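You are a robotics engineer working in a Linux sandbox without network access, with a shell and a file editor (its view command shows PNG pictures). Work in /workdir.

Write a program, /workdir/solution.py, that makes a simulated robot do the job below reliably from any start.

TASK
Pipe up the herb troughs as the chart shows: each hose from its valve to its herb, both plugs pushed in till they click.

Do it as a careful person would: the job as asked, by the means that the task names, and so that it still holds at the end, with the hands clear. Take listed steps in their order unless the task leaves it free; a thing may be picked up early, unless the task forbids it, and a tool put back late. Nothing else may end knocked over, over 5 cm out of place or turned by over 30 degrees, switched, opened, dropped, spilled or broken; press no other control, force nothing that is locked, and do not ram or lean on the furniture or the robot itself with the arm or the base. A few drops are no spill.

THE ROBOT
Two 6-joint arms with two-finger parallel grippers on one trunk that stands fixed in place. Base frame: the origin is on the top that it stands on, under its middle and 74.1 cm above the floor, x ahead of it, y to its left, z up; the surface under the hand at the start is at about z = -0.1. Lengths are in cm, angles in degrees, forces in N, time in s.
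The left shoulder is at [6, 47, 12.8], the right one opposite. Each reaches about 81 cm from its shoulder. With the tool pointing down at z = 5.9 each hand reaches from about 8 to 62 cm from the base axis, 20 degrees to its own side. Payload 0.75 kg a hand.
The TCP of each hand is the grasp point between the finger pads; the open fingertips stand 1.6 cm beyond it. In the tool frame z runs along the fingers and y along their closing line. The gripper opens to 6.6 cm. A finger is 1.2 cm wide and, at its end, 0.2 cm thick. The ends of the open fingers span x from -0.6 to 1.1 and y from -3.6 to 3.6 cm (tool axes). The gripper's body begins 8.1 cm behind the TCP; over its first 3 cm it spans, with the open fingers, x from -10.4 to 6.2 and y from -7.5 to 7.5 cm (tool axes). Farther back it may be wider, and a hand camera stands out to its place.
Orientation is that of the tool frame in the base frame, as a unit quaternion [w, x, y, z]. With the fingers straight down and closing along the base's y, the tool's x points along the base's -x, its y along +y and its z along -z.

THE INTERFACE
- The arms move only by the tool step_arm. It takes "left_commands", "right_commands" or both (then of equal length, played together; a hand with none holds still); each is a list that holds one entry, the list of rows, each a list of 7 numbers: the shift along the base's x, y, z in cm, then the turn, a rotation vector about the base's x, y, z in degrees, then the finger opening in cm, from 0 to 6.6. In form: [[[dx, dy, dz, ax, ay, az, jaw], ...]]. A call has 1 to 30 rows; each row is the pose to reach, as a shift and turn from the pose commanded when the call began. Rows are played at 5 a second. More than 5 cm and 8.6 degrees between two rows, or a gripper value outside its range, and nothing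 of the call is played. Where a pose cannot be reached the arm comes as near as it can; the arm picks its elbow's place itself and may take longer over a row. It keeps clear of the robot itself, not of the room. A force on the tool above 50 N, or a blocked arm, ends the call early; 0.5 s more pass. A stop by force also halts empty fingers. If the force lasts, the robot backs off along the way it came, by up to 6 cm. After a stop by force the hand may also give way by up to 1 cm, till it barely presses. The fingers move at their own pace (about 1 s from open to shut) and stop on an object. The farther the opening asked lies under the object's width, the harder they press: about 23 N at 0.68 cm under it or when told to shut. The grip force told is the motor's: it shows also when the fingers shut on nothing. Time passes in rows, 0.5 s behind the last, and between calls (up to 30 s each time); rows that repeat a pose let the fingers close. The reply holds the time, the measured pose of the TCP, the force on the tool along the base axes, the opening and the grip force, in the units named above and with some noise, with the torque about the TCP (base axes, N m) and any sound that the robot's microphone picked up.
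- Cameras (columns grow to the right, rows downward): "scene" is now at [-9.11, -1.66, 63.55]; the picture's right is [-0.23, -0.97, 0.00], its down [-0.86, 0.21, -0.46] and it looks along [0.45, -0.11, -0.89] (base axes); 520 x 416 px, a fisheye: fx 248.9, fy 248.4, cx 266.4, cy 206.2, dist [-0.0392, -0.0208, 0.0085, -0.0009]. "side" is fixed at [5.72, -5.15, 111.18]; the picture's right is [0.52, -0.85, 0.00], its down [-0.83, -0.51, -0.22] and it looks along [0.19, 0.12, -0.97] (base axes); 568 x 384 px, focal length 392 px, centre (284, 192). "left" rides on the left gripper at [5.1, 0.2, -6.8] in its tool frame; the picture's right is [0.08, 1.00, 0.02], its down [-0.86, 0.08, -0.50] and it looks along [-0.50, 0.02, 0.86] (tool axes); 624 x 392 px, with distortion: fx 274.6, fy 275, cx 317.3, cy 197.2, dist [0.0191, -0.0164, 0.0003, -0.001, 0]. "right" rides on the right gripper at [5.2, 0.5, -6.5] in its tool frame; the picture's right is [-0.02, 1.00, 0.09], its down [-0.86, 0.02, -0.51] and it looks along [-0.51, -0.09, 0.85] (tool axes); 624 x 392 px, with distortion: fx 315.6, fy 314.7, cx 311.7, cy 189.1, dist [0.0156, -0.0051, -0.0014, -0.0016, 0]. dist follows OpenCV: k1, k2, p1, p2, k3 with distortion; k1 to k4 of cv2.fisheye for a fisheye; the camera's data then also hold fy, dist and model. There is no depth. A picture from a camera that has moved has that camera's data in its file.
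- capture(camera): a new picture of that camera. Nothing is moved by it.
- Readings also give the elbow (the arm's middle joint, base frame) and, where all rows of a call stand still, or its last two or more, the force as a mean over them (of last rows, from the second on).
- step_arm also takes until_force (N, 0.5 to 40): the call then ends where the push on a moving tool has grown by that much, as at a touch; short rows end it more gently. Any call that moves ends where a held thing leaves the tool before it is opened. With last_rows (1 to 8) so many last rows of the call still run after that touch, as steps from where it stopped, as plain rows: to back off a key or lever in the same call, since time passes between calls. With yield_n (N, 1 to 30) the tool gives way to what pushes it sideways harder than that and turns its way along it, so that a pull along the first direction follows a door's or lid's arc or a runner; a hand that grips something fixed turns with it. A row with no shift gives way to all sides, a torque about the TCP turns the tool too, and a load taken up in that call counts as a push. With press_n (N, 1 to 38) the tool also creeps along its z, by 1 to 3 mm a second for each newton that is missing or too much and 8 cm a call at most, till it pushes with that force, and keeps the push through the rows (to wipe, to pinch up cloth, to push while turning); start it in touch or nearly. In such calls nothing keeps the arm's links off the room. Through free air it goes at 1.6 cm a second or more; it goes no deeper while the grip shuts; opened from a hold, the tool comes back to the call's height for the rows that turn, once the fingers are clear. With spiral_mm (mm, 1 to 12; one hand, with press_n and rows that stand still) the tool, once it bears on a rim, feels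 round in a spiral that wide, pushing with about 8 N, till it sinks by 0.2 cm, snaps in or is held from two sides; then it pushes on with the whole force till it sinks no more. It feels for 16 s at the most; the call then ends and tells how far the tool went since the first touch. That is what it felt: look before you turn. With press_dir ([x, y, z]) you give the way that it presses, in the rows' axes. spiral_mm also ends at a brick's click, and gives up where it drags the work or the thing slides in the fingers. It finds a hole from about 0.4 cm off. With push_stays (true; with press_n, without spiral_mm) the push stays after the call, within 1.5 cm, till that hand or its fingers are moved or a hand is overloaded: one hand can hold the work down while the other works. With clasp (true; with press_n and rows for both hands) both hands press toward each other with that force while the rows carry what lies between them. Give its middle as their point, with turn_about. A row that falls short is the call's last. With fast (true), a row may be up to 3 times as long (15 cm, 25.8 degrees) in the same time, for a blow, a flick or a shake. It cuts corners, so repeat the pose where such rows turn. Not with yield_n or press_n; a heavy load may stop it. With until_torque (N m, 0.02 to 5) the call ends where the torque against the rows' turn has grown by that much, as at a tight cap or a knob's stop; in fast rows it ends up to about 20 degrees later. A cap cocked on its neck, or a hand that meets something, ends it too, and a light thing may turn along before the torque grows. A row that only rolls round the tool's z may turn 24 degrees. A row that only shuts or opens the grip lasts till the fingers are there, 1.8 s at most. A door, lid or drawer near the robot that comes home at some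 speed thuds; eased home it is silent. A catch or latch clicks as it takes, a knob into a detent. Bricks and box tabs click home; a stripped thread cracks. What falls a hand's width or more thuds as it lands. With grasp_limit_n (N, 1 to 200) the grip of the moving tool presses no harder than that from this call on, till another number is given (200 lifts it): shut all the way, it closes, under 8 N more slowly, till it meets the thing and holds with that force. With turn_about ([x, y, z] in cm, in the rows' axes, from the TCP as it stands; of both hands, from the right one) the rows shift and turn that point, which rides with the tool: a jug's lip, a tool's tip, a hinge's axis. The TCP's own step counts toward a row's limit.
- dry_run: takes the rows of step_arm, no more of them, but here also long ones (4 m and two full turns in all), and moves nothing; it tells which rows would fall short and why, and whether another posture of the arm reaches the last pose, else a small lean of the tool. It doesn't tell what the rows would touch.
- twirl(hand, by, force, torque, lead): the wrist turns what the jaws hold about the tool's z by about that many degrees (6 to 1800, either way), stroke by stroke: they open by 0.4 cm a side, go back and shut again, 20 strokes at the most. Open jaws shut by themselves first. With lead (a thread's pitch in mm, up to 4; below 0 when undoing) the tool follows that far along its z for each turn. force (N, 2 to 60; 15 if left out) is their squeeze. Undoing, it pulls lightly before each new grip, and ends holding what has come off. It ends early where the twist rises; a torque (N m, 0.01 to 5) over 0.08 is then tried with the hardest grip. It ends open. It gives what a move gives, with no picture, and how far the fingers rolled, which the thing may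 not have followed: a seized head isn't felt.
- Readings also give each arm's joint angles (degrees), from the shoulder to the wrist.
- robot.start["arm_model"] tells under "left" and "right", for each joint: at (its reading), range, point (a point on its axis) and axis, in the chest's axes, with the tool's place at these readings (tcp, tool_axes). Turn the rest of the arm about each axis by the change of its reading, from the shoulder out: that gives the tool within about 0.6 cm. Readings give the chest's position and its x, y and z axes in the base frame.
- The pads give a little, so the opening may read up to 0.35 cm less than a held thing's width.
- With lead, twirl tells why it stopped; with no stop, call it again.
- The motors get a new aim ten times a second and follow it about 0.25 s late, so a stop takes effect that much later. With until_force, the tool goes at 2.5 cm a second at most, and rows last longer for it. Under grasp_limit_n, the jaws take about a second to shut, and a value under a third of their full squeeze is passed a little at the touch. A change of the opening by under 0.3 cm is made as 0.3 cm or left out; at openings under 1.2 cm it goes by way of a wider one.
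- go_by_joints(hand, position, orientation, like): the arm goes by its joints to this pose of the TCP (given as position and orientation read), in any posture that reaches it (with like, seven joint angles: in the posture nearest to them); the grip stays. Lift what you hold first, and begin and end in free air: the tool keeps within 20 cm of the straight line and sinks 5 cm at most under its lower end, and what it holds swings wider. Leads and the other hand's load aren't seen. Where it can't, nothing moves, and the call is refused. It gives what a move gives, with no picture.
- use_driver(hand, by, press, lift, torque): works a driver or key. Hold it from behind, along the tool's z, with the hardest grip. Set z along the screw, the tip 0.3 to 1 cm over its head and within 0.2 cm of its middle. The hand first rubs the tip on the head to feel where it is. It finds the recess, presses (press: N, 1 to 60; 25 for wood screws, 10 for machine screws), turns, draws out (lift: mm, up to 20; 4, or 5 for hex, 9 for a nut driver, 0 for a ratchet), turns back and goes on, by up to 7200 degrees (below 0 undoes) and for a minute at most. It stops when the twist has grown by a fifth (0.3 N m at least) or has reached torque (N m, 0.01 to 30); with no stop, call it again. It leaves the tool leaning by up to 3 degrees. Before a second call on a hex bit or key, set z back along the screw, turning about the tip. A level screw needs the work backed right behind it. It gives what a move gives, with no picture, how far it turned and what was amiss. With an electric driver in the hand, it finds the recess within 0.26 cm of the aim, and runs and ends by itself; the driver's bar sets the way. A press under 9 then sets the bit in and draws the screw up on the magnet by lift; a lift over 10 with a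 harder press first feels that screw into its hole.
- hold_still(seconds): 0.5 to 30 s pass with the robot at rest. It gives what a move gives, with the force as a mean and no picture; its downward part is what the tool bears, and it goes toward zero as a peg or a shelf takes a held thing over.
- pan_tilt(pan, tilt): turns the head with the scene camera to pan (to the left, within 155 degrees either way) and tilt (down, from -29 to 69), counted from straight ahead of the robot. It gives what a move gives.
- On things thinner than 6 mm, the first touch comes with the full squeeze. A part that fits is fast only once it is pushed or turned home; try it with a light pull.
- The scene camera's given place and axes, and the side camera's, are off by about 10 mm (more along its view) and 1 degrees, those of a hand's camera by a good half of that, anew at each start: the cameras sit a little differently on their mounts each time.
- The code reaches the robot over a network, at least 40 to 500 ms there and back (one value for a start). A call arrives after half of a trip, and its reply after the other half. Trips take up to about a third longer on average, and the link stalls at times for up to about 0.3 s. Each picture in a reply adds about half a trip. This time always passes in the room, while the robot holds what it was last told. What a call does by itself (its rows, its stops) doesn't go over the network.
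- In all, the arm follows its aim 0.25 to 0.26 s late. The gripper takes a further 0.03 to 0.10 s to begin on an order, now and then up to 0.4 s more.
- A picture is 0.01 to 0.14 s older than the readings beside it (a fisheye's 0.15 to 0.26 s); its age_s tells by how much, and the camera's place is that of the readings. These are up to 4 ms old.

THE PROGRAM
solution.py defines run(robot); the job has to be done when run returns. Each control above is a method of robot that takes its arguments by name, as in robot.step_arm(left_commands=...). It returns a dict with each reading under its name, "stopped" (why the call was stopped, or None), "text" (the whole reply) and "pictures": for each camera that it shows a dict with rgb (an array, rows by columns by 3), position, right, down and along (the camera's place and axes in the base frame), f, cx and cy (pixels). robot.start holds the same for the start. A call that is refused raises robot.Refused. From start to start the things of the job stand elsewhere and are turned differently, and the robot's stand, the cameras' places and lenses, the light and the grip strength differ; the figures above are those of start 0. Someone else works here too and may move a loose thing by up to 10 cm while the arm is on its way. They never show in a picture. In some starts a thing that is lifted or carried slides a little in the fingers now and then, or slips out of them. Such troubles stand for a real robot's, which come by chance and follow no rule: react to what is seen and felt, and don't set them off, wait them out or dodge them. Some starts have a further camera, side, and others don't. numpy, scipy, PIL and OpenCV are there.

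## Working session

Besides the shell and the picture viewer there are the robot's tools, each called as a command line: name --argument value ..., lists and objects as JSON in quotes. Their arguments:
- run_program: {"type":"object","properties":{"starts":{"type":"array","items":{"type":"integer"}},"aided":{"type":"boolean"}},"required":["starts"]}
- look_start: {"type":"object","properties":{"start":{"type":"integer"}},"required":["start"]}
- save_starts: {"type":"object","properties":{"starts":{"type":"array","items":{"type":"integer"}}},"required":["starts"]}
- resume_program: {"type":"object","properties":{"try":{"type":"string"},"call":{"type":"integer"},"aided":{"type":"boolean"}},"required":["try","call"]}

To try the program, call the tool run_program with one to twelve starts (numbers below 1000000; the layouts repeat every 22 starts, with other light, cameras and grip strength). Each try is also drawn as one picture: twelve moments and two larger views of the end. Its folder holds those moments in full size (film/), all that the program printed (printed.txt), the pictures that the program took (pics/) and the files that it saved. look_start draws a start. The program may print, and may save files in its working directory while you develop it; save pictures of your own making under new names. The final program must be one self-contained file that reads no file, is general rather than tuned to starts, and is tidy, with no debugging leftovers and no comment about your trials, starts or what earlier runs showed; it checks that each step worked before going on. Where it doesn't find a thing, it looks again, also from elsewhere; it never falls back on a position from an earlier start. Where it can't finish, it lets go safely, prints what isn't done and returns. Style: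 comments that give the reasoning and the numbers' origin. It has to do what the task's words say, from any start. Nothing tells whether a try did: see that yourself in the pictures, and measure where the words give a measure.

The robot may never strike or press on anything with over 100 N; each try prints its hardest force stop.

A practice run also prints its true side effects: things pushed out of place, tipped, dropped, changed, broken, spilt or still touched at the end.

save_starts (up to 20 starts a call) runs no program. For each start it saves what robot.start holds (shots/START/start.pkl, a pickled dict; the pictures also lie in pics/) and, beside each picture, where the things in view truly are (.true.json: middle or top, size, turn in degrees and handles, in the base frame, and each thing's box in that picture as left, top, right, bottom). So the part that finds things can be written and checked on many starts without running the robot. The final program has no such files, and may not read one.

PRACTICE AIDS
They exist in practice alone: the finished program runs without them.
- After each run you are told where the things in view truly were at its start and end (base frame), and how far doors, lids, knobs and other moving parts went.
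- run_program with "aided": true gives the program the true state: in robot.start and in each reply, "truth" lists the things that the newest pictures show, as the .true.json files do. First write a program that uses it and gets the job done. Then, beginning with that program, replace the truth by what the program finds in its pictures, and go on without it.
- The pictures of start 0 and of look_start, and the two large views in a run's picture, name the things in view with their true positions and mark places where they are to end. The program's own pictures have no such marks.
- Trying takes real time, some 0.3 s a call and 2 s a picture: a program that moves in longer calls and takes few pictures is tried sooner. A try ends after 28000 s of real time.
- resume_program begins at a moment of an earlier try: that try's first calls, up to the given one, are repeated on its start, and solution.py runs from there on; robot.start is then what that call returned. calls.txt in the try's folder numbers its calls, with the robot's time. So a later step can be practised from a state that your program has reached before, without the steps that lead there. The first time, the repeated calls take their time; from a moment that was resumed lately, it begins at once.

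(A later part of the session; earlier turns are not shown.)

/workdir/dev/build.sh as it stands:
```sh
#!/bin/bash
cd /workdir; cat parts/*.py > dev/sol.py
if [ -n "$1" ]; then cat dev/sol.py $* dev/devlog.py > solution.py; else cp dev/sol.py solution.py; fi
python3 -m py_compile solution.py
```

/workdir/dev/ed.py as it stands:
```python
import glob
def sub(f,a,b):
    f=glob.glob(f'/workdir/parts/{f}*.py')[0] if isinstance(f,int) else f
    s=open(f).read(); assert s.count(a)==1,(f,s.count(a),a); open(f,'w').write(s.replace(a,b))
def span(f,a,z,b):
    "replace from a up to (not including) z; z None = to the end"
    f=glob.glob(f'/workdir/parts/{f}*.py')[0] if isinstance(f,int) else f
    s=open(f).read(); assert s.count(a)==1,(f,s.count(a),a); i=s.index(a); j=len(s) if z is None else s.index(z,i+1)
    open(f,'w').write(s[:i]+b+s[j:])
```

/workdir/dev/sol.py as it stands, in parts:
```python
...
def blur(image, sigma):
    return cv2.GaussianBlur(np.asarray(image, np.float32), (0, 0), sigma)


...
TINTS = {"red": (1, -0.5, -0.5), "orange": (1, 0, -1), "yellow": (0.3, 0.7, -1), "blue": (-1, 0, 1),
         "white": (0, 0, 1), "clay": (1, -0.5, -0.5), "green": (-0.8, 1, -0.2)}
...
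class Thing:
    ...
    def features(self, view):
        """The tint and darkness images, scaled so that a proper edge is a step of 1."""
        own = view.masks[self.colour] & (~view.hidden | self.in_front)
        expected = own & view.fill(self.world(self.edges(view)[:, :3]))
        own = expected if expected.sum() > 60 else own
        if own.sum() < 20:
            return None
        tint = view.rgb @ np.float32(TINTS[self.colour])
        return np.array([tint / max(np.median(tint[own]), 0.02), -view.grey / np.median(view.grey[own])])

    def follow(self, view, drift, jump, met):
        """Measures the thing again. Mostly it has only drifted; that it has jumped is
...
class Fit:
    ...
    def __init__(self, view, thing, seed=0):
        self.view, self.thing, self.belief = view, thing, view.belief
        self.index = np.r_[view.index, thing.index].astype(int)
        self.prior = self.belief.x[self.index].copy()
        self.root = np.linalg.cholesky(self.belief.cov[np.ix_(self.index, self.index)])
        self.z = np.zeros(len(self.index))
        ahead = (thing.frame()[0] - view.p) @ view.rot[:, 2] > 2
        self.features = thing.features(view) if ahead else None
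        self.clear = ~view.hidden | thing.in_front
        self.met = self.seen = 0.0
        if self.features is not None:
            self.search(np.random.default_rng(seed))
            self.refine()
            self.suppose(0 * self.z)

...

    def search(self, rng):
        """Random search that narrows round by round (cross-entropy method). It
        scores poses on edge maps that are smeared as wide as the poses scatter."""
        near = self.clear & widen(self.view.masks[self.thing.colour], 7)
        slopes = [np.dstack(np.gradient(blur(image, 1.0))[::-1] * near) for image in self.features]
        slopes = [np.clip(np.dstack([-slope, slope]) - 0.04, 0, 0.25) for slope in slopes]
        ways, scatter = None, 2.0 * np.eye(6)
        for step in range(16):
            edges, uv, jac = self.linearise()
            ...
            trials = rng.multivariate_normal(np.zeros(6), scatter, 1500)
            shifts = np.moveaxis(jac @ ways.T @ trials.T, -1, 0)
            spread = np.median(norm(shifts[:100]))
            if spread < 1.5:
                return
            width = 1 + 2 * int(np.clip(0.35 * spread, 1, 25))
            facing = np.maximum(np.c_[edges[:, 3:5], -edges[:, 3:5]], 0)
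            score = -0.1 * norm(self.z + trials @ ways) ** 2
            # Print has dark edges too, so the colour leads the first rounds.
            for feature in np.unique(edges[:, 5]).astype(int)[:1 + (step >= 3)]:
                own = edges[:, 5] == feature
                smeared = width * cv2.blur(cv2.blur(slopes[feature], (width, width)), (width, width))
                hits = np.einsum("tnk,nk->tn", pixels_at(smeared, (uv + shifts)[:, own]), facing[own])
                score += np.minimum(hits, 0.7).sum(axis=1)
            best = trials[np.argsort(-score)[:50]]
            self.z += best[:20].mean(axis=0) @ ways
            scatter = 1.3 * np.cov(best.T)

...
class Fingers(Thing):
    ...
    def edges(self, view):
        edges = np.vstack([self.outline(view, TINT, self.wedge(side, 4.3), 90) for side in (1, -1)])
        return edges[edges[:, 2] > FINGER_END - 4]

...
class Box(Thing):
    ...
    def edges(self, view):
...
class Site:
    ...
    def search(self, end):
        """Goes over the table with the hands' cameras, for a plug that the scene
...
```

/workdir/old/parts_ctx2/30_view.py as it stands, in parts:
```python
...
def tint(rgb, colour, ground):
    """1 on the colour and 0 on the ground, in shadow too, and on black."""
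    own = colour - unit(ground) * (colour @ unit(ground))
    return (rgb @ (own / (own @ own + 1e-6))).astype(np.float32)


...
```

```bash
cd /workdir; sed -n 420,890p parts/60_job.py
```

```text
        if not self.grip_is_sound():
            raise Setback("the plug sits badly in the fingers")
        if self.is_snagged(view):
            raise Setback("another hose has got between the fingers")
        arm.move(p + (SOCKET_Z + CARRY - BODY_R) * UP, rot)

    def plug_pose(self, place, yaw, roll=0.0, pitch=0.0):
        """The hand's pose that brings the held plug there."""
        (at, axes), (p, rot) = self.plug.frame(), self.plug.arm.pose()
        change = plug_axes(yaw, pitch, roll) @ square_up(axes).T
        return place + change @ (p - at), change @ rot

    def carry(self, arm, end, goal):
        """Carries the held plug, if there is a free way; tells whether there was."""
        via = self.planner.route(arm, goal)
        if via is not None and not arm.tow([*via, goal], step=3, most=4 + end.setbacks):
            raise Setback("the plug's hose is caught")
        return via is not None

    def let_go(self, arm):
        with contextlib.suppress(Setback):
            arm.move(*arm.pose(), push=GENTLY)      # ease off first, or the hand would jump
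        self.plug.arm = None
        arm.set_jaw(JAW)

    def spot_cost(self, spots, yaw):
        """How ill places suit a plug: near things, among hoses, or with its hose
        taut, which would turn it. The shortest hose spans 26 cm with ease."""
        taut = np.maximum(self.planner.span(spots) - 26, 0)
        return 40 * (ramp(self.planner.gaps(spots), 8, 2) + self.clutter(spots, yaw)) + 3 * taut

    def carry_to_free_spot(self, arm, end):
        """Brings the held plug over a spot from which it can be taken for its socket."""
        here, options, drops = self.plug.place, [], []
        spots = here * [1, 1, 0] + cuboid(range(-24, 25, 3), range(-24, 25, 3), [self.belief.table + BODY_R])
        taker = next((grip[1] for grip in self.grips_for(end)), arm)
        far = np.maximum(norm(spots - taker.shoulder) - 54, 0)      # nearer, it can take a plug that points any way ahead
        for aside in (0, -35, 35):
            yaw = end.box.yaw / 2 + aside
            costs = (self.spot_cost(spots, yaw) + 40 * self.clutter(spots, yaw + 90) + abs(aside) / 12 + far
                     + 0.4 * norm(spots - end.seat(-12)) + 0.3 * norm(spots - here))
            options += zip(costs, spots, itertools.repeat(yaw))
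        for cost, spot, yaw in cheapest(options)[:150]:
            # Coming in forwards straightens the hose behind the plug.
            poses = [self.plug_pose(spot - back * heading(yaw) + lift * UP, yaw) for back, lift in ((5, 7), (0, 3), (0, 0))]
            if len(drops) < 12 and self.planner.rate(arm, poses) < 4 and self.plan(end, spot, yaw):
                # Let go, the plug may swing by some 30 degrees.
                drops.append((cost + sum(8 for swing in (-30, 30) if not self.plan(end, spot, yaw + swing)), *poses[:2]))
        for _, above, low in cheapest(drops):
            if self.carry(arm, end, above):
                return arm.move(*low)

    def lay_down(self, arm, end):
        """Puts the held plug on the table, and lets go."""
        with contextlib.suppress(Setback):
            if arm.opening > 0.8 and self.plug.place[2] > self.belief.table + 3.8:
                self.carry_to_free_spot(arm, end)
        with contextlib.suppress(Setback):
            p, rot = arm.pose()
            low = np.r_[p[:2], min(p[2], self.belief.table + 1.8)], rot
            if arm.opening > 0.8 and self.planner.rate(arm, [low]) < np.inf:
                arm.move(*low, pace=0.5, push=GENTLY)
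        self.let_go(arm)

    def hose_grips(self, view):
        """(cost, place, yaw) of the best places to take the inspected plug's hose."""
        ground = self.open_ground(view)
        path, black = trace_hose(view, ground, self.plug.place, yaw_of(self.plug.way), 14)
        taken, across = ~ground | self.in_the_way(view), cuboid([-0.25, 0, 0.25], np.arange(-1.6, 1.65, 0.1), [0])
        yaws = [yaw_of(way) for way in -ndimage.uniform_filter1d(np.gradient(path, axis=0), 3, axis=0)]
        widths = np.array([3.3 * view.sample(taken, at + across @ turn([0, 0, yaw]).T).mean() for at, yaw in zip(path, yaws)])
        grips = []
        for k in range(3, len(path) - 2):
            # A hose alone measures up to 0.6 cm. One that runs close beside it comes along,
            # and one that crosses farther back gets in the fingers' way.
            width, crossed = widths[k - 2:k + 3].max(), widths[k:k + 12].max() > 0.9
            if width < 1.5 and black[k - 1:k + 2].min() > 0.5 and black[:k].mean() > 0.5:
                grips.append((20 * ramp(width, 0.55, 1.0) + 10 * crossed + 0.2 * k, path[k], yaws[k]))
        return cheapest(grips)[:12]

    def plan_pull(self, view, end):
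        """(arm, the hand's pose on the hose, its pose after the pull), or None."""
        def hand(place, yaw, tilt):
            # The fingertips are to touch the table, which is known to about 3 mm.
            rot = attitude(yaw, tilt)
            return np.r_[place[:2], self.belief.table - 0.15 + 0.6 * abs(rot[2, 0])] - FINGER_END * rot[:, 2], rot

        options = []
        for cost, place, yaw in self.hose_grips(view)[::2]:
            holds = cheapest((self.planner.rate(arm, [backed(*hand(place, yaw + flip, tilt), 7), hand(place, yaw + flip, tilt)])
                              + abs(tilt) / 15 + (arm is not view.arm), arm, flip, tilt)
                             for arm, flip, tilt in itertools.product(self.arms, (0, 180), (0, 20, -20, 40)))
            for (strain, *hold), length, bend in itertools.product(holds[:2], (4, 6, 8, 11, 14), (0, -25, 25, -50, 50, -75, 75)):
                goal = place - length * heading(yaw + bend)
                # The plug trails after the hand.
                trail = yaw_of(self.plug.place - goal)
                spot = goal + norm(self.plug.place - place) * heading(trail) + 0.3 * UP
                passing = self.clutter(np.linspace(place, goal, 6), yaw + bend).mean()
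                taut = max(self.planner.span(goal) + norm(spot - goal) - 33, 0)
                options.append((cost + strain + self.spot_cost(spot[None], trail)[0] + 20 * passing + taut + 0.2 * length
                                + abs(bend) / 40, hold, place, yaw, goal, trail, spot))
        pulls = []
        for cost, (arm, flip, tilt), place, yaw, goal, trail, spot in cheapest(options)[:150]:
            first, last = hand(place, yaw + flip, tilt), hand(goal, trail + flip, tilt)
            if len(pulls) < 12 and self.planner.rate(arm, [first, *between([first, last], 3, 20)]) < 6:
                pulls.append((cost + 8 * (self.plan(end, spot, trail) is None), arm, first, last))
        return next((pull[1:] for pull in cheapest(pulls)), None)

    def pull_clear(self, arm, end):
        """Draws the inspected plug onto open ground by its hose; tells whether a way was found."""
        at, behind = self.plug.place, self.plug.place - 8 * heading(yaw_of(self.plug.way))
        if not self.aim_camera(arm, np.array([min(at[0], behind[0]), (at[1] + behind[1]) / 2, at[2]]), 0, 0, 26):
            return False
        view = arm.look_wide()
        learn(view, self.plug, met=0.4)
        pull = self.plan_pull(view, end)
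        if pull is None:
            return False
        arm, (p0, r0), (p1, r1) = pull
        self.planner.go(self.use(arm), backed(p0, r0, 7))
        arm.settle(*backed(p0, r0, 2))
        arm.move(p0, r0, pace=0.25, push=GENTLY)
        with arm.opened(0):
            arm.tow([(p0 + UP, r0), (p1 + UP, r1)], step=1.3, most=2.5, push=GENTLY)
        return True


# ---------------------------------------------------------------------------
# Pushing plugs in, and the job as a whole
# ---------------------------------------------------------------------------
class Job(Handling):
    PATIENCE = 8        # setbacks after which a plug is given up
    SIGHT_ERROR = 0.08 * UP     # a spigot in its socket is measured that much above it

    def sight_socket(self, arm, end, slip=0.4, shove=0.02):
        """Measures plug and box in one picture; the box may have been shoved by so
        many cm. Returns whether it was made out, and where the spigot's end is."""
        view = arm.look()
        self.check_grip(view, slip)
        seen = end.box.follow(view, shove * Box.SWAY, 0.5 * Box.SWAY, met=0.55)
        return seen, self.tip(end)

    def tip(self, end):
        """The spigot's end from the socket's mouth: in, left, up."""
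        return (self.plug.world([TIP, 0, 0]) - end.seat(TIP)) @ turn([0, 0, end.box.yaw]) - self.SIGHT_ERROR

    def tip_pose(self, end, tip, roll):
        """The hand's pose that brings the spigot's end there, pointing into the socket.
        Once in, the plug takes its slope from the socket, give or take a degree;
        levelling it against that would only turn it in the fingers, more each time."""
        pitch = np.clip(pitch_of(self.plug.way), -1, 1.5) if tip[0] > 0.3 else 0.0
        place = end.seat(0) + turn([0, 0, end.box.yaw]) @ (tip + self.SIGHT_ERROR) - TIP * np.radians(pitch) * UP
        return self.plug_pose(place, end.box.yaw, roll, pitch)

    def line_up(self, arm, end, approach):
        """Brings the spigot to the socket's mouth. The plug hides the socket for the
        last 1.5 cm; there the rest of the box's face guides it. Joints that
        keep their way are the most exact, so every correction also goes forward."""
        first = [approach.standoff + 0.5, *(depth for depth in (-2.3, -1.3, -0.7) if depth > approach.standoff + 0.5)]
        for depths in [first, (-0.4,)] + 2 * [(-1.7, -1.1, -0.7), (-0.4,)]:
            for depth in depths:
                arm.move(*self.tip_pose(end, end.aim(depth), approach.roll), pace=0.4)
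                seen, tip = self.sight_socket(arm, end)
                if depth < -1.75 and not seen:
                    raise Setback("the socket is not where it was")
            if norm((tip - end.aim(0))[1:]) < 0.14:     # the mouth is a funnel that catches from about 2 mm
                break
        if not self.grip_is_sound():
            raise Setback("the plug has slid in the fingers")
        arm.move(*self.tip_pose(end, end.aim(-0.05), approach.roll), pace=0.4, push=GENTLY)

    def twist(self, arm, pose, most, push, down=0.0):
        """Rolls the hand about the plug's axis and back to the pose, to either side by
        as much of most degrees as there is room for, and pushes along the axis and down (N).
        The strokes ease in and out, to shake the box less."""
        def rolled(angle):
            return pose[0] - lever + turn(angle * axis) @ lever, turn(angle * axis) @ pose[1]

        def is_free(angle):
            track = arm.chain.follow(arm.q, [pose, rolled(angle / 2), rolled(angle)])
            return (arm.chain.allows(track, 6) and arm.chain.stretch(track[-1]) < 60.2
                    and abs(track[-1] - track[0]).max() < 45        # a nearly straight wrist would have to spin
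                    and (abs(angle) < 7 or self.planner.clearance(arm, track[-1:])[1] > 0))

        lever, axis, via = arm.pose()[0] - self.plug.place, heading(yaw_of(self.plug.way)), []
        angles = [next(filter(is_free, way * np.arange(abs(most), 0, -4)), 0) for way in np.sign([most, -most])]
        angles *= 1 + int(np.ptp(angles) < 25)
        for first, last in zip([0, *angles], [*angles, 0]):
            phases = np.linspace(0, np.pi, 3 + int(abs(last - first) / 3.7))[1:]
            via += map(rolled, first + (last - first) * (1 - np.cos(phases)) / 2)
        arm.move(*pose, via=via[:-1], pace=0.95, push=push * axis - down * UP)

    def draw_box(self, arm, end, roll):
        """Slides the box to where it should be by the held plug, which sticks in its
        socket even half way in, as long as it is not twisted."""
        box, strays = end.box, [np.inf] * 3
        while 0.5 < box.stray < strays[-3] - 0.3:       # as long as three steps still gain something
            strays.append(box.stray)
            tip, seat, step = self.tip(end), end.seat(), box.way_back * 0.7 / max(box.stray, 0.7)
            with box.supposed(step):
                pose, way = self.tip_pose(end, tip, roll), unit(end.seat() - seat)
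                is_free = self.planner.rate(arm, [pose]) < np.inf
            if tip[0] < 0.15 or not is_free:
                return
            arm.move(*pose, pace=0.3, push=2 * way)
            # The box has come as far as the plug.
            self.belief.x[box.pose] += step
            self.belief.x[box.pose[:2]] += (turn([0, 0, box.yaw]) @ (self.tip(end) - tip))[:2]
            self.sight_socket(arm, end, slip=1.0, shove=0.15)

    def press_home(self, arm, end, roll):
        """Twists the plug to and fro under a light push until it clicks; tells whether it did.

        A straight push takes about 15 N. A box may give way at half of that, and
        once it has slid it goes on sliding at 3 N; the other hand cannot reach the
        troughs to hold them. Twisted, the plug creeps in at 2 to 5 N. So the push
        grows only while the plug sticks. A box that slides is held down on the table
        through the plug, and is drawn back if it has gone far all the same.
        """
        box, push, hold, deepest, blind = end.box, 2.0, 0.0, -1.0, 0
        hand, seat, tilt, stray = arm.pose()[0], end.seat(), self.plug.tilt, box.stray
        for step in range(60):
            seen, tip = self.sight_socket(arm, end, slip=1.0, shove=0.04 + 0.5 * norm(arm.pose()[0] - hand))
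            inside, off_axis = tip[0] > 0.1, norm(tip[1:]) > 0.4
            if tip[0] > 0.3 and not off_axis and box.stray > (1.5 if arm.heard_click else stray + 2.5):
                self.draw_box(arm, end, roll)
                tip, seat = self.tip(end), end.seat()
            hand, blind = arm.pose()[0], 0 if seen else blind + 1
            shoved = box.stray > stray + (2.5 if inside else 1.5)
            missed = off_axis or not inside and push > (5.5 if tip[0] > -0.1 else 3.5)
            at_stop = tip[0] > SEATED + 0.3 or push > (7 if tip[0] > SEATED - 0.1 else 12)
            if arm.heard_click or missed or shoved or at_stop or blind > 2:
                break
            # The spigot bears the more, the deeper it is; beyond 6 N the plug tips in the fingers.
            bearable = np.clip(10 * tip[0], 0, 6)
            if (end.seat() - seat) @ heading(box.yaw) > 0.22:
                push = push if hold < bearable else max(push - 1, 2.0)
                hold, seat = hold + 1.5, end.seat()
            elif tip[0] < deepest + 0.03:
                push += 0.5 if push < 4 else 0.3
            deepest = max(deepest, tip[0])
            # A plug that tips forward in the fingers shows that the arm is pulling it up.
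            down = min(max(hold, 0.4 * (self.plug.tilt - tilt)), bearable)
            # Once the socket holds the spigot's end, the hand lines up with that, or it would wedge it.
            # The first twists are small, to let it find the mouth.
            aim = tip + [0.05, 0, 0] if inside else end.aim(0.1)
            self.twist(arm, self.tip_pose(end, aim, roll), (22 if inside or step > 1 else 8) * (-1) ** step, push, down)
        return arm.heard_click

    def draw_out(self, arm, end):
        """Twists the plug out again, since a plain pull would drag the box along.
        Returns how deep it still is."""
        p = arm.pose()[0]
        for _ in range(12):
            depth = self.sight_socket(arm, end, slip=1.0, shove=0.1 + 0.5 * norm(arm.pose()[0] - p))[1][0]
            (p, rot), axis = arm.pose(), heading(end.box.yaw)
            if depth < 0.1:
                arm.move(p - 3 * axis, rot, pace=0.3, push=GENTLY)
                return depth - 3
            self.twist(arm, (p - 0.05 * axis, rot), 22, -2.5)
        return depth

    def work_in(self, arm, end, roll):
        """Works the lined-up plug in. Tells whether it is in the socket now, clicked or stuck."""
        arm.heard_click, end.filled = end.clicked, False    # for planning, its own plug is no obstacle
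        if end.box.home is None:
            end.box.home = self.belief.x[end.box.pose]
        try:
            # Should a click go unheard, the plug is deep and withstands a pull.
            depth = SEATED if self.press_home(arm, end, roll) else self.draw_out(arm, end)
            end.clicked = depth > SEATED - 0.2
        except Setback as setback:      # leave it, rather than drag the box about by it
            print(f"{end}: {setback}")
            depth, end.clicked = self.tip(end)[0], arm.heard_click
        end.filled = end.clicked or depth > 0.1
        return end.filled

    def leave(self, arm, end, approach):
        """Lets go of a plug in its socket, and backs off without catching its hose."""
        self.let_go(arm)
        (p, rot), axis = arm.pose(), heading(end.box.yaw)
        arm.move(p + approach.standoff * axis + approach.lift * UP, rot,
                 via=[backed(p, rot, 0.6 * approach.lift)], pace=0.4, push=GENTLY)
        if not end.clicked:
            raise Setback("the plug is stuck short of the click")

    def connect(self, arm, end):
        """Carries the held plug to its socket and pushes it home."""
        approach = self.approach(arm, end, self.plug.tilt)
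        if approach.strain == np.inf:
            raise Setback("the socket cannot be reached with this grip")
        goal = self.plug_pose(end.seat(approach.standoff) + approach.lift * UP, end.box.yaw, approach.roll)
        if not self.carry(arm, end, goal):
            raise Setback("there is no free way to the socket")
        self.sight_socket(arm, end, slip=1.5, shove=0.1)
        if not self.grip_is_sound() or abs(pitch_of(self.plug.way)) > 12:
            raise Setback("the plug has slid in the fingers")
        for _ in range(3):
            self.line_up(arm, end, approach)
            if self.work_in(arm, end, approach.roll):
                return self.leave(arm, end, approach)
            end.misses += 1
        raise Setback("the plug does not go in")

    def reseat(self, end):
        """Takes a new grip on a plug in its socket, which has not clicked or whose box has strayed."""
        if self.measure_depth(end) is None:
            end.filled = end.clicked
            raise Setback("the plug is not to be seen in its socket")
        grips = self.grips_for(end)
        if not grips:
            raise Setback("the socket cannot be reached")
        _, arm, tilt = grips[0]
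        approach = self.approach(arm, end, tilt)
        self.grip(arm, tilt, roll=approach.roll)
        if not self.work_in(arm, end, approach.roll):
            raise Setback("the plug has to be put in anew")
        self.leave(arm, end, approach)

    def make_room(self, ends):
        """Chooses a small shift of a box that opens the way to its sockets, which another box bars."""
        def strain(aside):
            with box.supposed(box.way_back - box.aside + aside):
                if Planner(box.others, self.chart, self.plug).gaps(box.world(rim)).min() < 0.7:
                    return np.inf
                return sum(self.least_strain(end) for end in ends if end.box is box) + 0.3 * norm(aside / Box.SWAY)

        box = ends[0].box
        rim = cuboid(4.8 * SIGNS, (box.half_length + 0.7) * np.linspace(-1, 1, 15), [1])
        box.aside = min(cuboid([0, -3, 3], [0, -3, 3], [0, -12, 12, -24, 24]), key=strain)
        ends[0].setbacks += 2

    def handle(self):
        """The connection by whose plug a box that has strayed can best be drawn back, if any."""
        options = []
        for box in self.boxes:
            ends = [end for end in self.ends if end.box is box and end.clicked and end.setbacks < self.PATIENCE]
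            if box.stray > 3.2:
                before = [(self.least_strain(end), end.seat()) for end in ends]
                with box.supposed(box.way_back):
                    options += [(strain + self.least_strain(end) + end.setbacks - norm(end.seat() - seat), end)
                                for end, (strain, seat) in zip(ends, before) if strain < self.BARRED]
        return next((option[1] for option in cheapest(options)), None)

    def fetch(self, end, place, arm):
        """Brings the plug that was sighted at place to its socket, or else to where it can be taken better."""
        view = place is not None and self.inspect(arm, end.colour, place) or self.search(end)
        self.planner.tether = next((twin.seat(-5) for twin in self.ends if twin.colour == end.colour and twin.filled), None)
        crowding, run_up, draw_back, crossed = self.way_in(view)
        place, yaw = self.plug.place, yaw_of(self.plug.way)
        direct = self.plan(end, place, yaw)
        grip = direct or self.any_grip(place, yaw)
        # A hose right across the fingers' place is a crowding of about 1. One that
        # merely crosses the plug mostly slides off, so that gets a try.
        hemmed_in = crowding > 0.1 or end.setbacks >= 1 and (crossed or run_up > 1)
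        end.pulled = (grip is None or hemmed_in and not end.pulled) and self.pull_clear(view.arm, end)
        if end.pulled or not direct:
            end.setbacks += 0.4     # so that this cannot go on for ever
        if end.pulled:
            return
        if grip is None:
            raise Setback("the plug cannot be taken as it lies")
        self.grip(*grip, run_up, crowded=crowding > 0.1)
        self.lift(grip[0], draw_back)
        if direct:
            self.connect(grip[0], end)
        else:
            self.lay_down(grip[0], end)

    def candidates(self):
        """(cost, end, place, yaw) for the loose plugs in the scene picture, the most promising first."""
        sighted, allowed = [], self.open_ground(self.scene)
        for colour in COLOURS:
            ends = sorted((e for e in self.ends if e.colour == colour and not e.filled), key=lambda e: e.seat()[1])
            plugs = find_plugs(self.scene, colour, allowed, len(ends))
            # The right plug goes to the right socket, so that the hose gets no loop.
            plugs.sort(key=lambda plug: plug[0][1])
            if len(plugs) == 1:
                ends.sort(key=lambda e: norm(e.seat() - plugs[0][0]))
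            sighted += [(end, *plug, ends) for end, plug in zip(ends, plugs)]
        options = []
        for end, place, yaw, ends in sighted:
            # Short carries disturb least, and a hose that is begun gets finished.
            effort = np.mean([norm(e.seat() - at) + 30 * self.clutter(at, way) for e, at, way, _ in sighted if e in ends])
            # Before its sockets a hose hangs in the air, where it bars the way to other plugs.
            hanging = np.array([[e.seat(depth) for depth in range(0, -13, -2)] for e in ends])
            barred = sum((ramp(norm((hanging - at)[..., :2]), 5.5, 2.5) * [35, 35, 35, 25, 15, 8, 5]).max()
                         for other, at, *_ in sighted if other not in ends)
            # While one plug is carried the other creeps towards the boxes and under
            # other hoses, so the one that has less room goes first.
            room = min(self.planner.gaps(place[None])[0], 12) - 25 * self.clutter(place, yaw) + 2 * end.box.is_trough
            cost = effort + barred + room + 25 * len(ends) + 12 * end.setbacks - 30 * end.pulled
            options.append((cost, end, place, yaw))
        return cheapest(options)

    def next_step(self, ends):
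        """(end, place, arm): best a plug that can go straight in, else any in sight, else one to search for."""
        hindrances = [max(self.hindrance(end), 1.5) for end in ends]
        ends = [end for end, hindrance in zip(ends, hindrances) if hindrance == min(hindrances)]
        fewest = min(end.setbacks for end in ends)
        options = [option[1:] for option in self.candidates() if option[1] in ends and option[1].setbacks < fewest + 3]
        for end, place, yaw in options:
            grip = self.plan(end, place, yaw)
            if grip:
                return end, place, grip[0]
        for end, place, _ in options:
            return end, place, self.nearer_arm(place)
        return min(ends, key=lambda end: end.setbacks), None, None

    def check_plugs(self):
        """Looks whether the plugs are still home: a tug on a hose may have drawn one."""
        for end in sorted((end for end in self.ends if end.clicked), key=lambda end: end.seat(-10)[1]):
            depth = self.measure_depth(end)
            end.clicked = depth is not None and depth > SEATED - 0.3    # it is measured to about 1 mm

    def attempt(self, step, end, *arguments):
        """Takes a step for one connection, and frees the hand if it fails."""
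        try:
            step(end, *arguments)
        except Setback as setback:
            print(f"{end}: {setback}")
            end.setbacks += 1
            if self.plug.arm and end.filled:
                self.let_go(self.plug.arm)
            elif self.plug.arm:
                self.lay_down(self.plug.arm, end)

    def work(self):
        """Connects plug after plug, until a last look finds nothing more to do."""
        checked = False
        for _ in range(70):
            self.look_over()
            ends = [end for end in self.ends if not end.clicked and end.setbacks < self.PATIENCE]
            for box in set(self.boxes) - {end.box for end in ends}:
                box.aside = np.zeros(3)
            handle, unlatched = self.handle(), [end for end in ends if end.filled]
            reachable = [end for end in ends if self.grips_for(end)]
            if unlatched:
                self.attempt(self.reseat, unlatched[0])
            elif handle:
                handle.setbacks += 3
                self.attempt(self.reseat, handle)
            elif reachable:
                self.attempt(self.fetch, *self.next_step(reachable))
            elif ends:
                self.make_room(ends)
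            elif checked:
                return
            else:
                self.check_plugs()
            checked = not (ends or handle)


def run(robot):
    job = Job(robot)
    for _ in range(3):
        try:
            if not job.ends:
                job.prepare()
            job.work()
            break
        except (Setback, robot.Refused) as setback:
            print(f"Interrupted: {setback}")
    for arm in job.arms:
        with contextlib.suppress(Setback, robot.Refused):
            if job.plug.arm is arm:
                job.let_go(arm)
            job.park(arm)
    missing = [str(end) for end in job.ends if not end.clicked] if job.ends else ["all plugs"]
    missing += [f"putting the {box.name} back" for box in job.boxes if box.stray > 5]
    print("Not done: " + ", ".join(missing) if missing else "All hoses are connected.")
```

```bash
cd /workdir; sed -n 1,215p parts/40_things.py; cat dev/o_sv.py; cat dev/sights.py; ls dev/*.pkl dev/sights* 2>/dev/null | head -30
```

```text
# ---------------------------------------------------------------------------
# The things
# ---------------------------------------------------------------------------
def cuboid(xs, ys, zs):
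    return np.array(list(itertools.product(xs, ys, zs)), float)


def circle(x, radius, y=0.0, z=0.0):
    """Points round a circle that faces along x."""
    angles = np.linspace(0, 2 * np.pi, 32, endpoint=False)
    return np.c_[np.full(32, x), y + radius * np.cos(angles), z + radius * np.sin(angles)]


def rounded(corners, radius):
    """Points on a cuboid whose edges are rounded off."""
    octant = unit(cuboid(*[[0, 0.45, 1]] * 3)[1:])
    return (corners[:, None] + radius * (octant - 1) * np.sign(corners - corners.mean(axis=0))[:, None]).reshape(-1, 3)


class Fingers(Thing):
    """An arm's own fingertips, which show how its camera sits on the hand."""

    colour, index, in_front = "black", [], True

    def __init__(self, arm):
        self.frame, self.gap = arm.pose, arm.opening / 2 + 0.02

    def wedge(self, side, length):
        """A finger's last cm: its end, 1 by 0.15 cm, and how it grows from there."""
        end = np.array([[-0.4, 0, 0], [0.6, 0, 0], [0.6, 0.15, 0], [-0.4, 0.15, 0]]) + [0, self.gap, FINGER_END]
        growth = np.array([[-0.295, 0.075, -1], [0.21, 0.075, -1], [0.21, 0.434, -1], [-0.295, 0.434, -1]])
        return np.vstack([end, end + length * growth]) * [1, side, 1]

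    def edges(self, view):
        edges = np.vstack([self.outline(view, TINT, self.wedge(side, 4.3), 90) for side in (1, -1)])
        return edges[edges[:, 2] > FINGER_END - 4]

    def features(self, view):
        return np.array([-view.grey, -view.grey])

    def hide(self, view):
        # Farther back the fingers bulge out of the wedge; there their blackness tells.
        for side in (1, -1):
            corners = self.wedge(side, 7.0)
            bulge = np.vstack([corners, corners[4:] + [0.3, 1.5 * side, 0]])
            view.hidden |= view.fill(self.world(corners), 3) | view.fill(self.world(bulge), 5) & widen(view.grey < 0.1, 2)


class Box(Thing):
    """The valve block or a trough. Its frame stands on the table under its
    middle, with x pointing the way that plugs go in."""

    in_front = False
    SWAY = np.array([1.0, 1.0, 5.0])    # the changes of x, y and yaw that move its ends by a centimetre

    def __init__(self, belief, name, half_length, sockets):
        self.belief, self.name, self.half_length, self.sockets = belief, name, half_length, sockets
        self.is_trough = name != "valve block"
        self.colour = "clay" if self.is_trough else "green"
        self.pose = belief.add(0, np.ones(3))
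        self.index = np.r_[self.pose, belief.room]
        self.filled, self.labels = set(), {}        # by the socket's y
        self.others = []                            # the boxes that may stand in front of it
        self.home, self.aside = None, np.zeros(3)   # its pose when first touched; a wanted change from that
        self.marks = np.zeros((0, 6))               # points on the digits' edges, and the way into the paint
        if self.is_trough:
            self.body = cuboid(4.57 * SIGNS, half_length * SIGNS, [0.3, 9.19])
            plants = [cuboid([-3, 3], y + 3 * SIGNS, [9, 14]) for y in sockets]
            self.bulk = [cuboid(4.7 * SIGNS, (half_length + 0.2) * SIGNS, [0, 9.3]), *plants]
        else:       # the green part, which fills the front half of a grey foot
            self.body = rounded(cuboid([-FACE, 0.05], half_length * SIGNS, [2.09, 8.17]), 0.23)
            handles = cuboid([-4.0, -0.4], 8.5 * SIGNS, [8, 10])
            self.bulk = [self.body, cuboid(4.8 * SIGNS, (half_length + 0.7) * SIGNS, [0, 2.2]), handles]

    def frame(self):
        x, y, yaw = self.belief.x[self.pose]
        return np.array([x, y, self.belief.table]), self.belief.size * turn([0, 0, yaw])

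    @property
    def yaw(self):
        return self.belief.x[self.pose[2]]

    @property
    def way_back(self):
        """The change of pose that brings it to where it should be."""
        return np.zeros(3) if self.home is None else self.home + self.aside - self.belief.x[self.pose]

    @property
    def stray(self):
        return norm(self.way_back / self.SWAY)

    @contextlib.contextmanager
    def supposed(self, change):
        """Plans as if its pose were changed."""
        self.belief.x[self.pose] += change
        yield
        self.belief.x[self.pose] -= change

    def edges(self, view):
        edges = [self.outline(view, TINT, self.body, 70)]
        if view.arm is None:    # the scene camera shows no finer detail
            return edges[0]
        for y in self.sockets:
            if y not in self.filled:
                edges.append(self.outline(view, DARK, circle(-FACE, HOLE_R, y, SOCKET_Z), 12))
            if y not in self.filled and self.is_trough:
                edges.append(self.outline(view, TINT, circle(-FACE, DISC_R, y, SOCKET_Z), 20, -1))
            if self.is_trough:
                label = cuboid([-FACE], y + LABEL_HALF[0] * SIGNS, LABEL_Z + LABEL_HALF[1] * SIGNS)
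                edges.append(self.outline(view, TINT, label, 24, -1))
        if len(self.marks):
            points, inward = self.marks[:, :3], self.marks[:, 3:]
            normals = unit(view.project(self.world(points + 0.01 * inward)) - view.project(self.world(points)))
            edges.append(np.c_[points, normals, np.full(len(points), DARK)])
        edges = np.vstack(edges)
        sight_lines = np.linspace(view.p, self.world(edges[:, :3]), 25)
        return edges[~np.any([box.contains(sight_lines) for box in self.others], axis=(0, 1))]

    def contains(self, points):
        origin, axes = self.frame()
        local = (points - origin) @ np.linalg.inv(axes).T
        return ((local > self.body.min(axis=0)) & (local < self.body.max(axis=0))).all(axis=-1)

    def locate(self, view, allowed):
        """Looks for the box among the allowed pixels of a scene picture, unless it
        still shows best where it was. Tells whether it was found."""
        stayed = Fit(view, self).met
        if stayed > 0.8:
            return True
        patches = blobs(widen(view.masks[self.colour] & allowed, 2), 300)[:2]
        before, sigma, guesses = (self.belief.x.copy(), self.belief.cov.copy()), [2.5, 2.5, 14], []
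        for pixels, yaw in itertools.product(patches, range(-75, 76, 25)):
            place = view.on_level(pixels, self.belief.table + 5).mean(axis=0)
            self.belief.reset(self.pose, [*(place - self.body[:, 0].mean() * heading(yaw))[:2], yaw], sigma)
            fit = Fit(view, self)
            if abs(fit.values(self.pose)[2]) < 88:      # from afar its back looks like its front
                guesses.append((fit.met, *fit.values(self.pose)))
        if guesses and max(guesses)[0] > stayed + 0.1:
            self.belief.reset(self.pose, max(guesses)[1:], sigma)
            if learn(view, self):
                return True
        self.belief.x, self.belief.cov = before
        return stayed > 0.6

    def read_labels(self, view):
        for y in set(self.sockets) - set(self.labels):
            half, ink = ((2.65, 0.65), -1) if self.is_trough else ((0.8, 0.75), 1)
            label = lettering(view, self, -FACE, y - half[0] * SIGNS, LABEL_Z, half[1], ink)
            if label is not None:
                self.labels[y] = label
                if not self.is_trough:
                    self.trace_digit(view, y)

    def trace_digit(self, view, y):
        """Notes a digit's outline: between the fingers it is often all that shows of the block."""
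        steps = np.linspace(-0.72, 0.72, 60)
        field = cuboid([-FACE], y + steps, LABEL_Z + steps).reshape(60, 60, 3)
        patch = blur(view.sample(view.grey, self.world(field)), 1.0)
        paint = np.uint8(patch > np.percentile(patch, [20, 97]).mean())
        j, i = np.vstack(cv2.findContours(paint, cv2.RETR_LIST, cv2.CHAIN_APPROX_NONE)[0])[::10, 0].T
        inward = unit(np.dstack([0 * patch, *np.gradient(patch)]))
        self.marks = np.vstack([self.marks, np.c_[field[i, j], inward[i, j]]])


class Plug(Thing):
    """The plug that is being worked on, lying in the room or held by an arm.
    Its frame is at the barrel's middle, with x towards the spigot."""

    BARREL = np.vstack([circle(way * (BODY_HALF - bevel), BODY_R - 0.08 + bevel) for way in SIGNS for bevel in (0, 0.08)])
    SPIGOT = np.vstack([circle(BODY_HALF, SPIGOT_R), circle(TIP - 0.1, SPIGOT_R)])
    SLEEVE = np.vstack([circle(-BODY_HALF, SLEEVE_R), circle(-TIP, SLEEVE_END_R)])
    HOSE = np.vstack([circle(-TIP, SLEEVE_END_R), circle(-TIP - 2, 2 * HOSE_R)])

    def __init__(self, belief):
        self.belief, self.colour, self.arm = belief, None, None
        self.pose = belief.add(0, np.ones(5))       # place, yaw and pitch
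        self.index = np.r_[self.pose, belief.room]

    def expect(self, colour, place, yaw, sigma=(0.6, 0.6, 0.4, 10, 5)):
        """Starts from a rough sighting. The plug may rest on a hose or another plug."""
        self.colour, self.arm = colour, None
        self.belief.reset(self.pose, [*(place - self.belief.table * UP), yaw, 0], sigma)

    def take(self, arm):
        """From now on the plug rides with the hand, whose pads have centred and squared it."""
        (place, axes), (p, rot) = self.frame(), arm.pose()
        x, _, z = (place - p) @ rot
        way = axes[:, 0] @ rot @ TOOL_DOWN
        self.arm = arm
        self.belief.reset(self.pose, [x, 0, z, 180 * (way[0] < 0), pitch_of(way)], [0.2, 0.07, 0.2, 1.0, 4])

    def hide(self, view):
        for part in (self.BARREL, self.SPIGOT, self.SLEEVE, self.HOSE):
            view.hidden |= view.fill(self.world(part), 2)

    @property
    def in_front(self):
        return self.arm is not None

    @property
    def place(self):
        return self.frame()[0]

    @property
    def way(self):
        return unit(self.frame()[1][:, 0])

    @property
    def tilt(self):
        """The tilt of the hand that holds it, when the plug is level."""
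        return -self.belief.x[self.pose[4]]

    def frame(self):
        *place, yaw, pitch = self.belief.x[self.pose]
        axes = self.belief.size * turn([0, 0, yaw]) @ turn([0, -pitch, 0])
"""o_sv.py RUN:first:pic,pic ... draws box fits with current dev/sol.py"""
from sights import *
m=module(os.environ.get('SOL','/workdir/dev/sol.py')); a0=m.Fit.accept; got={}; P=[0]
def acc(s,*a,**k):
    r=a0(s,*a,**k)
    if P[0] in want and isinstance(s.thing,m.Box): got[f'{name[-2:]}:{P[0]} {s.met:.2f}/{s.seen:.0f}']=s
    return r
m.Fit.accept=acc
for spec in sys.argv[1:]:
    w=spec.split(':'); want=[int(x) for x in w[-1].split(',')]
    for name,R,s,caps in chains(f'040_start{w[0]}:{w[1]}'):
        for o in chain(m,R,s,caps,max(want)-int(w[1])+1,lambda p:P.__setitem__(0,p)):
            if o[0] in want: print(*o)
mont([draw(f.view,[f])[40:,130:500] for f in got.values()],'/workdir/view/a.png',min(4,len(got)) if len(got)!=6 else 3,1.25,list(got))
"""sights.py dump RUNDIR | eval tag [RUNDIR[:firstpic] ...]: offline regression of sight_socket chains"""
import sys,copy,re,os; sys.path.insert(0,'/workdir/dev')
from replay import *
np.set_printoptions(suppress=True,linewidth=200,precision=2)
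def dump(name):
    d=rundir(name); m=module(d+'/solution.py'); S=[]; f=m.Job.sight_socket; last=[-9]
    pick=lambda o,ks:{k:copy.deepcopy(getattr(o,k)) for k in ks.split() if hasattr(o,k)}
    def g(j,arm,end,slip=.4,shove=.02):
        if m.SPY.pic!=last[0]:
            S.append(dict(x=j.belief.x.copy(),cov=j.belief.cov.copy(),arms=[pick(a,'q_read opening table_colour') for a in j.arms],boxes=[pick(b,'filled labels marks') for b in j.boxes],
                end=(end.colour,j.boxes.index(end.box),end.y),arm=j.arms.index(arm),seq=[]))
        rec=dict(pic=m.SPY.pic+1,slip=slip,shove=shove,opening=arm.opening,q=arm.q_read.copy(),filled=set(end.box.filled)); last[0]=m.SPY.pic+1
        r=f(j,arm,end,slip,shove)
        v=re.findall(r'\[([^\]]*)\]',m.DBG[-1])
        if len(v)==2 and 'stale' not in m.DBG[-1]: rec['true']=np.array(v[1].split(),float)
        S[-1]['seq'].append(rec); return r
    m.Job.sight_socket=g
    try: m.run(Replay(d))
    except Done: pass
    pickle.dump(S,open(f'/workdir/dump2/sights_{name}.pkl','wb')); print(name,len(S))
def chain(m,R,s,caps,most=25,ov=None):
    from data8 import Fake
    j=m.Job(Fake(R.start)); n=len(s['x']); j.belief.x[:n]=s['x']; j.belief.cov[:n,:n]=s['cov']
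    for a,u in zip(j.arms,s['arms']): a.__dict__.update(copy.deepcopy(u))
    for b,u in zip(j.boxes,s['boxes']): b.__dict__.update(copy.deepcopy(u))
    arm=j.plug.arm=j.arms[s['arm']]; c,k,y=s['end']; end=m.End(c,j.boxes[k],y); j.plug.colour=c; out=[]
    for rec in s['seq'][:most]:
        p=dict(caps[rec['pic']][arm.name]); p['rgb']=cv2.imread(R.files[rec['pic']-1])[...,::-1].copy()
        class Cam:
            def capture(s,camera): return dict(pictures={camera:p})
        arm.robot=Cam(); arm.opening=rec['opening']; end.box.filled=rec['filled']; arm.note_pose(*arm.chain.pose(rec['q']),rec['q'])
        if ov: ov(rec['pic'])
        try: seen,tip=j.sight_socket(arm,end,rec['slip'],rec['shove'])
        except m.Setback: seen,tip=None,j.tip(end)
        out.append((rec['pic'],seen,tip,rec.get('true')))
    return out
def chains(spec):
    name,*first=spec.split(':'); R=Replay(rundir(name)); caps={e['o']['pic']:e['o']['pictures'] for e in R.log if e['call']=='capture' and 'o' in e}
    for s in pickle.load(open(f'/workdir/dump2/sights_{name}.pkl','rb')):
        if s['seq'] and (not first or str(s['seq'][0]['pic']) in first): yield name,R,s,caps
if __name__=='__main__':
    if sys.argv[1]=='dump': dump(sys.argv[2])
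    elif sys.argv[1]=='eval':
        m=module(os.environ.get('SOL','/workdir/dev/sol.py'))
        for spec in sys.argv[3:]:
            res={(name,s['seq'][0]['pic'],s['end'][0][0]+'lsv'[s['end'][1]]):chain(m,R,s,caps) for name,R,s,caps in chains(spec)}
            pickle.dump(res,open(f'/workdir/dump2/res_{sys.argv[2]}_{spec}.pkl','wb'))
    else:
        for tag in sys.argv[2:]:
            res={}
            for f in sorted(glob.glob(f'/workdir/dump2/res_{tag}_*.pkl')): res.update(pickle.load(open(f,'rb')))
            E=np.array([o[2]-o[3] for r in res.values() for o in r if o[3] is not None and -1<o[3][0]<.1]); un=sum(not o[1] for r in res.values() for o in r)
            print(tag,len(res),'chains; near-mouth err mean',E.mean(0),'mad',1.48*np.median(abs(E-np.median(E,0)),0),'unseen',un)
            for k,r in res.items():
                e=np.array([abs(o[2]-o[3]) for o in r if o[3] is not None and o[3][0]>-1.5] or [[0,0,0]]).max(0); u=sum(not o[1] for o in r)
                if e.max()>.35 or u: print('  ',k[0][:4]+k[0][9:],k[1],k[2],e,'unseen',u)
dev/ba.pkl
dev/dry.pkl
dev/fits.pkl
dev/layouts.pkl
dev/plugs.pkl
dev/sight.pkl
dev/sights.py
dev/top22.pkl
dev/top24.pkl
dev/top28.pkl
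dev/top33.pkl
dev/top35.pkl
dev/top39.pkl
```

```bash
cd /workdir; dev/build.sh; cd dev; python3 o_sv.py 66:114:115 66:142:143 66:230:231 66:239:240 66:250:251 66:260:261; ls ../dump2 | head -40
```

```text
115 False [-3.52  0.04 -0.04] [-3.51  0.18  0.02]
143 False [-3.51 -0.07 -0.03] [-3.58  0.05 -0.08]
231 False [-3.48  0.06 -0.16] [-3.61  0.15 -0.18]
240 True [-3.59 -0.03 -0.02] [-3.7   0.12  0.02]
251 True [-3.77 -0.15  0.08] [-3.58  0.05 -0.02]
261 True [-3.55 -0.03 -0.07] [-3.48  0.08 -0.12]
bar_034_start38.pkl
bar_037_start23.pkl
bar_037_start37.pkl
bar_037_start38.pkl
bar_037_start39.pkl
bar_037_start42.pkl
bar_037_start55.pkl
bar_037_start62.pkl
res_base_040_start39.pkl
res_base_040_start47.pkl
res_base_040_start49.pkl
res_base_040_start51.pkl
res_base_040_start52.pkl
res_base_040_start53.pkl
res_base_040_start55.pkl
res_base_040_start61.pkl
res_base_040_start66.pkl
sights_040_start39.pkl
sights_040_start47.pkl
sights_040_start49.pkl
sights_040_start51.pkl
sights_040_start52.pkl
sights_040_start53.pkl
sights_040_start55.pkl
sights_040_start57.pkl
sights_040_start61.pkl
sights_040_start66.pkl
```

View /workdir/view/a.png

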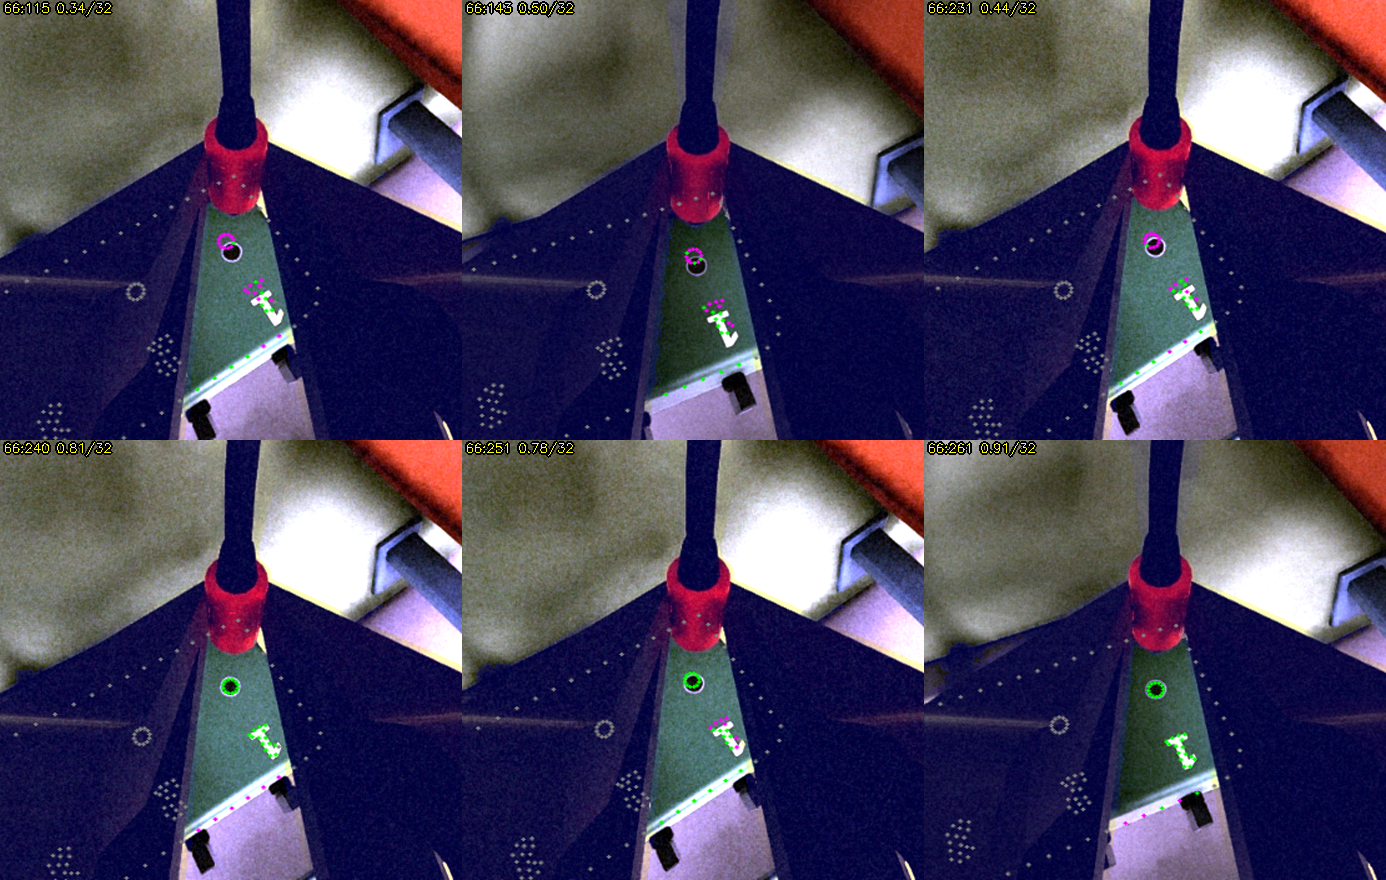

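```bash
cd /workdir; cat dev/o_grain.py; python3 - <<'E'
import sys; sys.path.insert(0,'/workdir/dev')
from ed import *
sub(30,'''        """The tint and darkness images, scaled so that a proper edge is a step of 1."""''',
'''        """The tint and darkness images, scaled so that a proper edge is a step of 1,
        unless that would make edges of the grain in deep shade."""''')
sub(30,'''        tint = view.rgb @ np.float32(TINTS[self.colour])
        return np.array([tint / max(np.median(tint[own]), 0.02), -view.grey / np.median(view.grey[own])])
''','''        tint = view.rgb @ np.float32(TINTS[self.colour])
        grain = np.median(abs(view.grey - blur(view.grey, 1.5))[own])
        return np.array([tint / max(np.median(tint[own]), 0.02), -view.grey / max(np.median(view.grey[own]), 15 * grain)])
''')
sub(30,'''            self.search(np.random.default_rng(seed))''','''            # Print has dark edges too, so the colour leads the first rounds; in
            # every other search it does not, as a highlight can shift its edge.
            self.search(np.random.default_rng(seed), lead=0 if seed % 2 else 3)''')
sub(30,'''    def search(self, rng):''','''    def search(self, rng, lead):''')
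sub(30,'''            # Print has dark edges too, so the colour leads the first rounds.
            for feature in np.unique(edges[:, 5]).astype(int)[:1 + (step >= 3)]:''','''            for feature in np.unique(edges[:, 5]).astype(int)[:1 + (step >= lead)]:''')
E
dev/build.sh; cd dev; cp sol.py sol_v1.py
(SOL=/workdir/dev/sol_v1.py OMP_NUM_THREADS=1 python3 sights.py eval v1 040_start39 040_start53 040_start55 >/tmp/e1.txt 2>&1 &) ; SOL=/workdir/dev/sol_v1.py OMP_NUM_THREADS=1 timeout 560 python3 sights.py eval v1 040_start66 040_start49 040_start47 >/tmp/e2.txt 2>&1; cat /tmp/e1.txt /tmp/e2.txt; python3 sights.py show base v1
```

```text
from sights import *
m=module('/workdir/dev/sol.py'); f0=m.Thing.features; seen={}
def f(s,view):
    r=f0(s,view)
    if r is not None and isinstance(s,m.Box) and P[0] not in seen:
        own=view.masks[s.colour]&~view.hidden
        seen[P[0]]=[1.48*np.median(abs(im-m.blur(im,2))[own]) for im in r]+[np.median(view.grey[own])]
    return r
m.Thing.features=f; P=[0]
for spec in sys.argv[1:]:
    for name,R,s,caps in chains(spec):
        seen.clear(); chain(m,R,s,caps,9,lambda p:P.__setitem__(0,p)); v=np.array(list(seen.values()))
        if len(v): print(name[-2:],s['seq'][0]['pic'],s['end'][0][0]+'lsv'[s['end'][1]],v[0],v[-1])
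base 103 chains; near-mouth err mean [-0.01  0.05  0.03] mad [0.09 0.07 0.05] unseen 9
   040_39 170 rv [0 0 0] unseen 1
   040_39 179 rv [2.31 1.99 0.36] unseen 0
   040_61 156 rv [0.24 0.16 0.16] unseen 3
   040_66 114 rv [0 0 0] unseen 1
   040_66 142 rv [0 0 0] unseen 1
   040_66 230 rv [0 0 0] unseen 1
   040_66 239 rv [0 0 0] unseen 1
   040_66 250 rv [0 0 0] unseen 1
v1 52 chains; near-mouth err mean [0.01 0.01 0.02] mad [0.08 0.07 0.05] unseen 4
   040_39 179 rv [2.4  0.45 0.15] unseen 4
```

```bash
cd /workdir/dev; ls ../dump2/res_v1*; python3 o_sv.py 39:179:179,180,181,183,185,186,187,188,189,190,191,192
```

```text
../dump2/res_v1_040_start39.pkl
../dump2/res_v1_040_start47.pkl
../dump2/res_v1_040_start49.pkl
../dump2/res_v1_040_start53.pkl
../dump2/res_v1_040_start66.pkl
179 True [-2.09 -0.44  1.93] [-2.23 -0.5   2.  ]
180 True [-1.96 -0.29  0.32] [-2.01 -0.26  0.42]
181 True [-1.04  0.21 -0.48] [-1.02  0.21 -0.42]
183 True [-0.14  0.23 -0.25] [-0.1   0.27 -0.22]
185 True [-0.79  0.35 -0.17] [-0.73  0.39 -0.18]
186 True [-0.43  0.15 -0.36] [-0.38  0.17 -0.32]
187 True [-0.31  0.08 -0.18] [-0.24  0.03 -0.12]
188 True [-1.73 -1.87 -0.45] [-1.76 -1.78 -0.42]
189 True [-0.14 -2.2  -0.01] [-0.07 -2.13 -0.02]
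190 True [-0.14 -1.96 -0.46] [-0.13 -1.96 -0.42]
191 False [ 1.61 -1.98 -0.47] [-0.07 -1.9  -0.42]
192 False [ 2.26 -2.09 -0.35] [-0.12 -2.01 -0.28]
```

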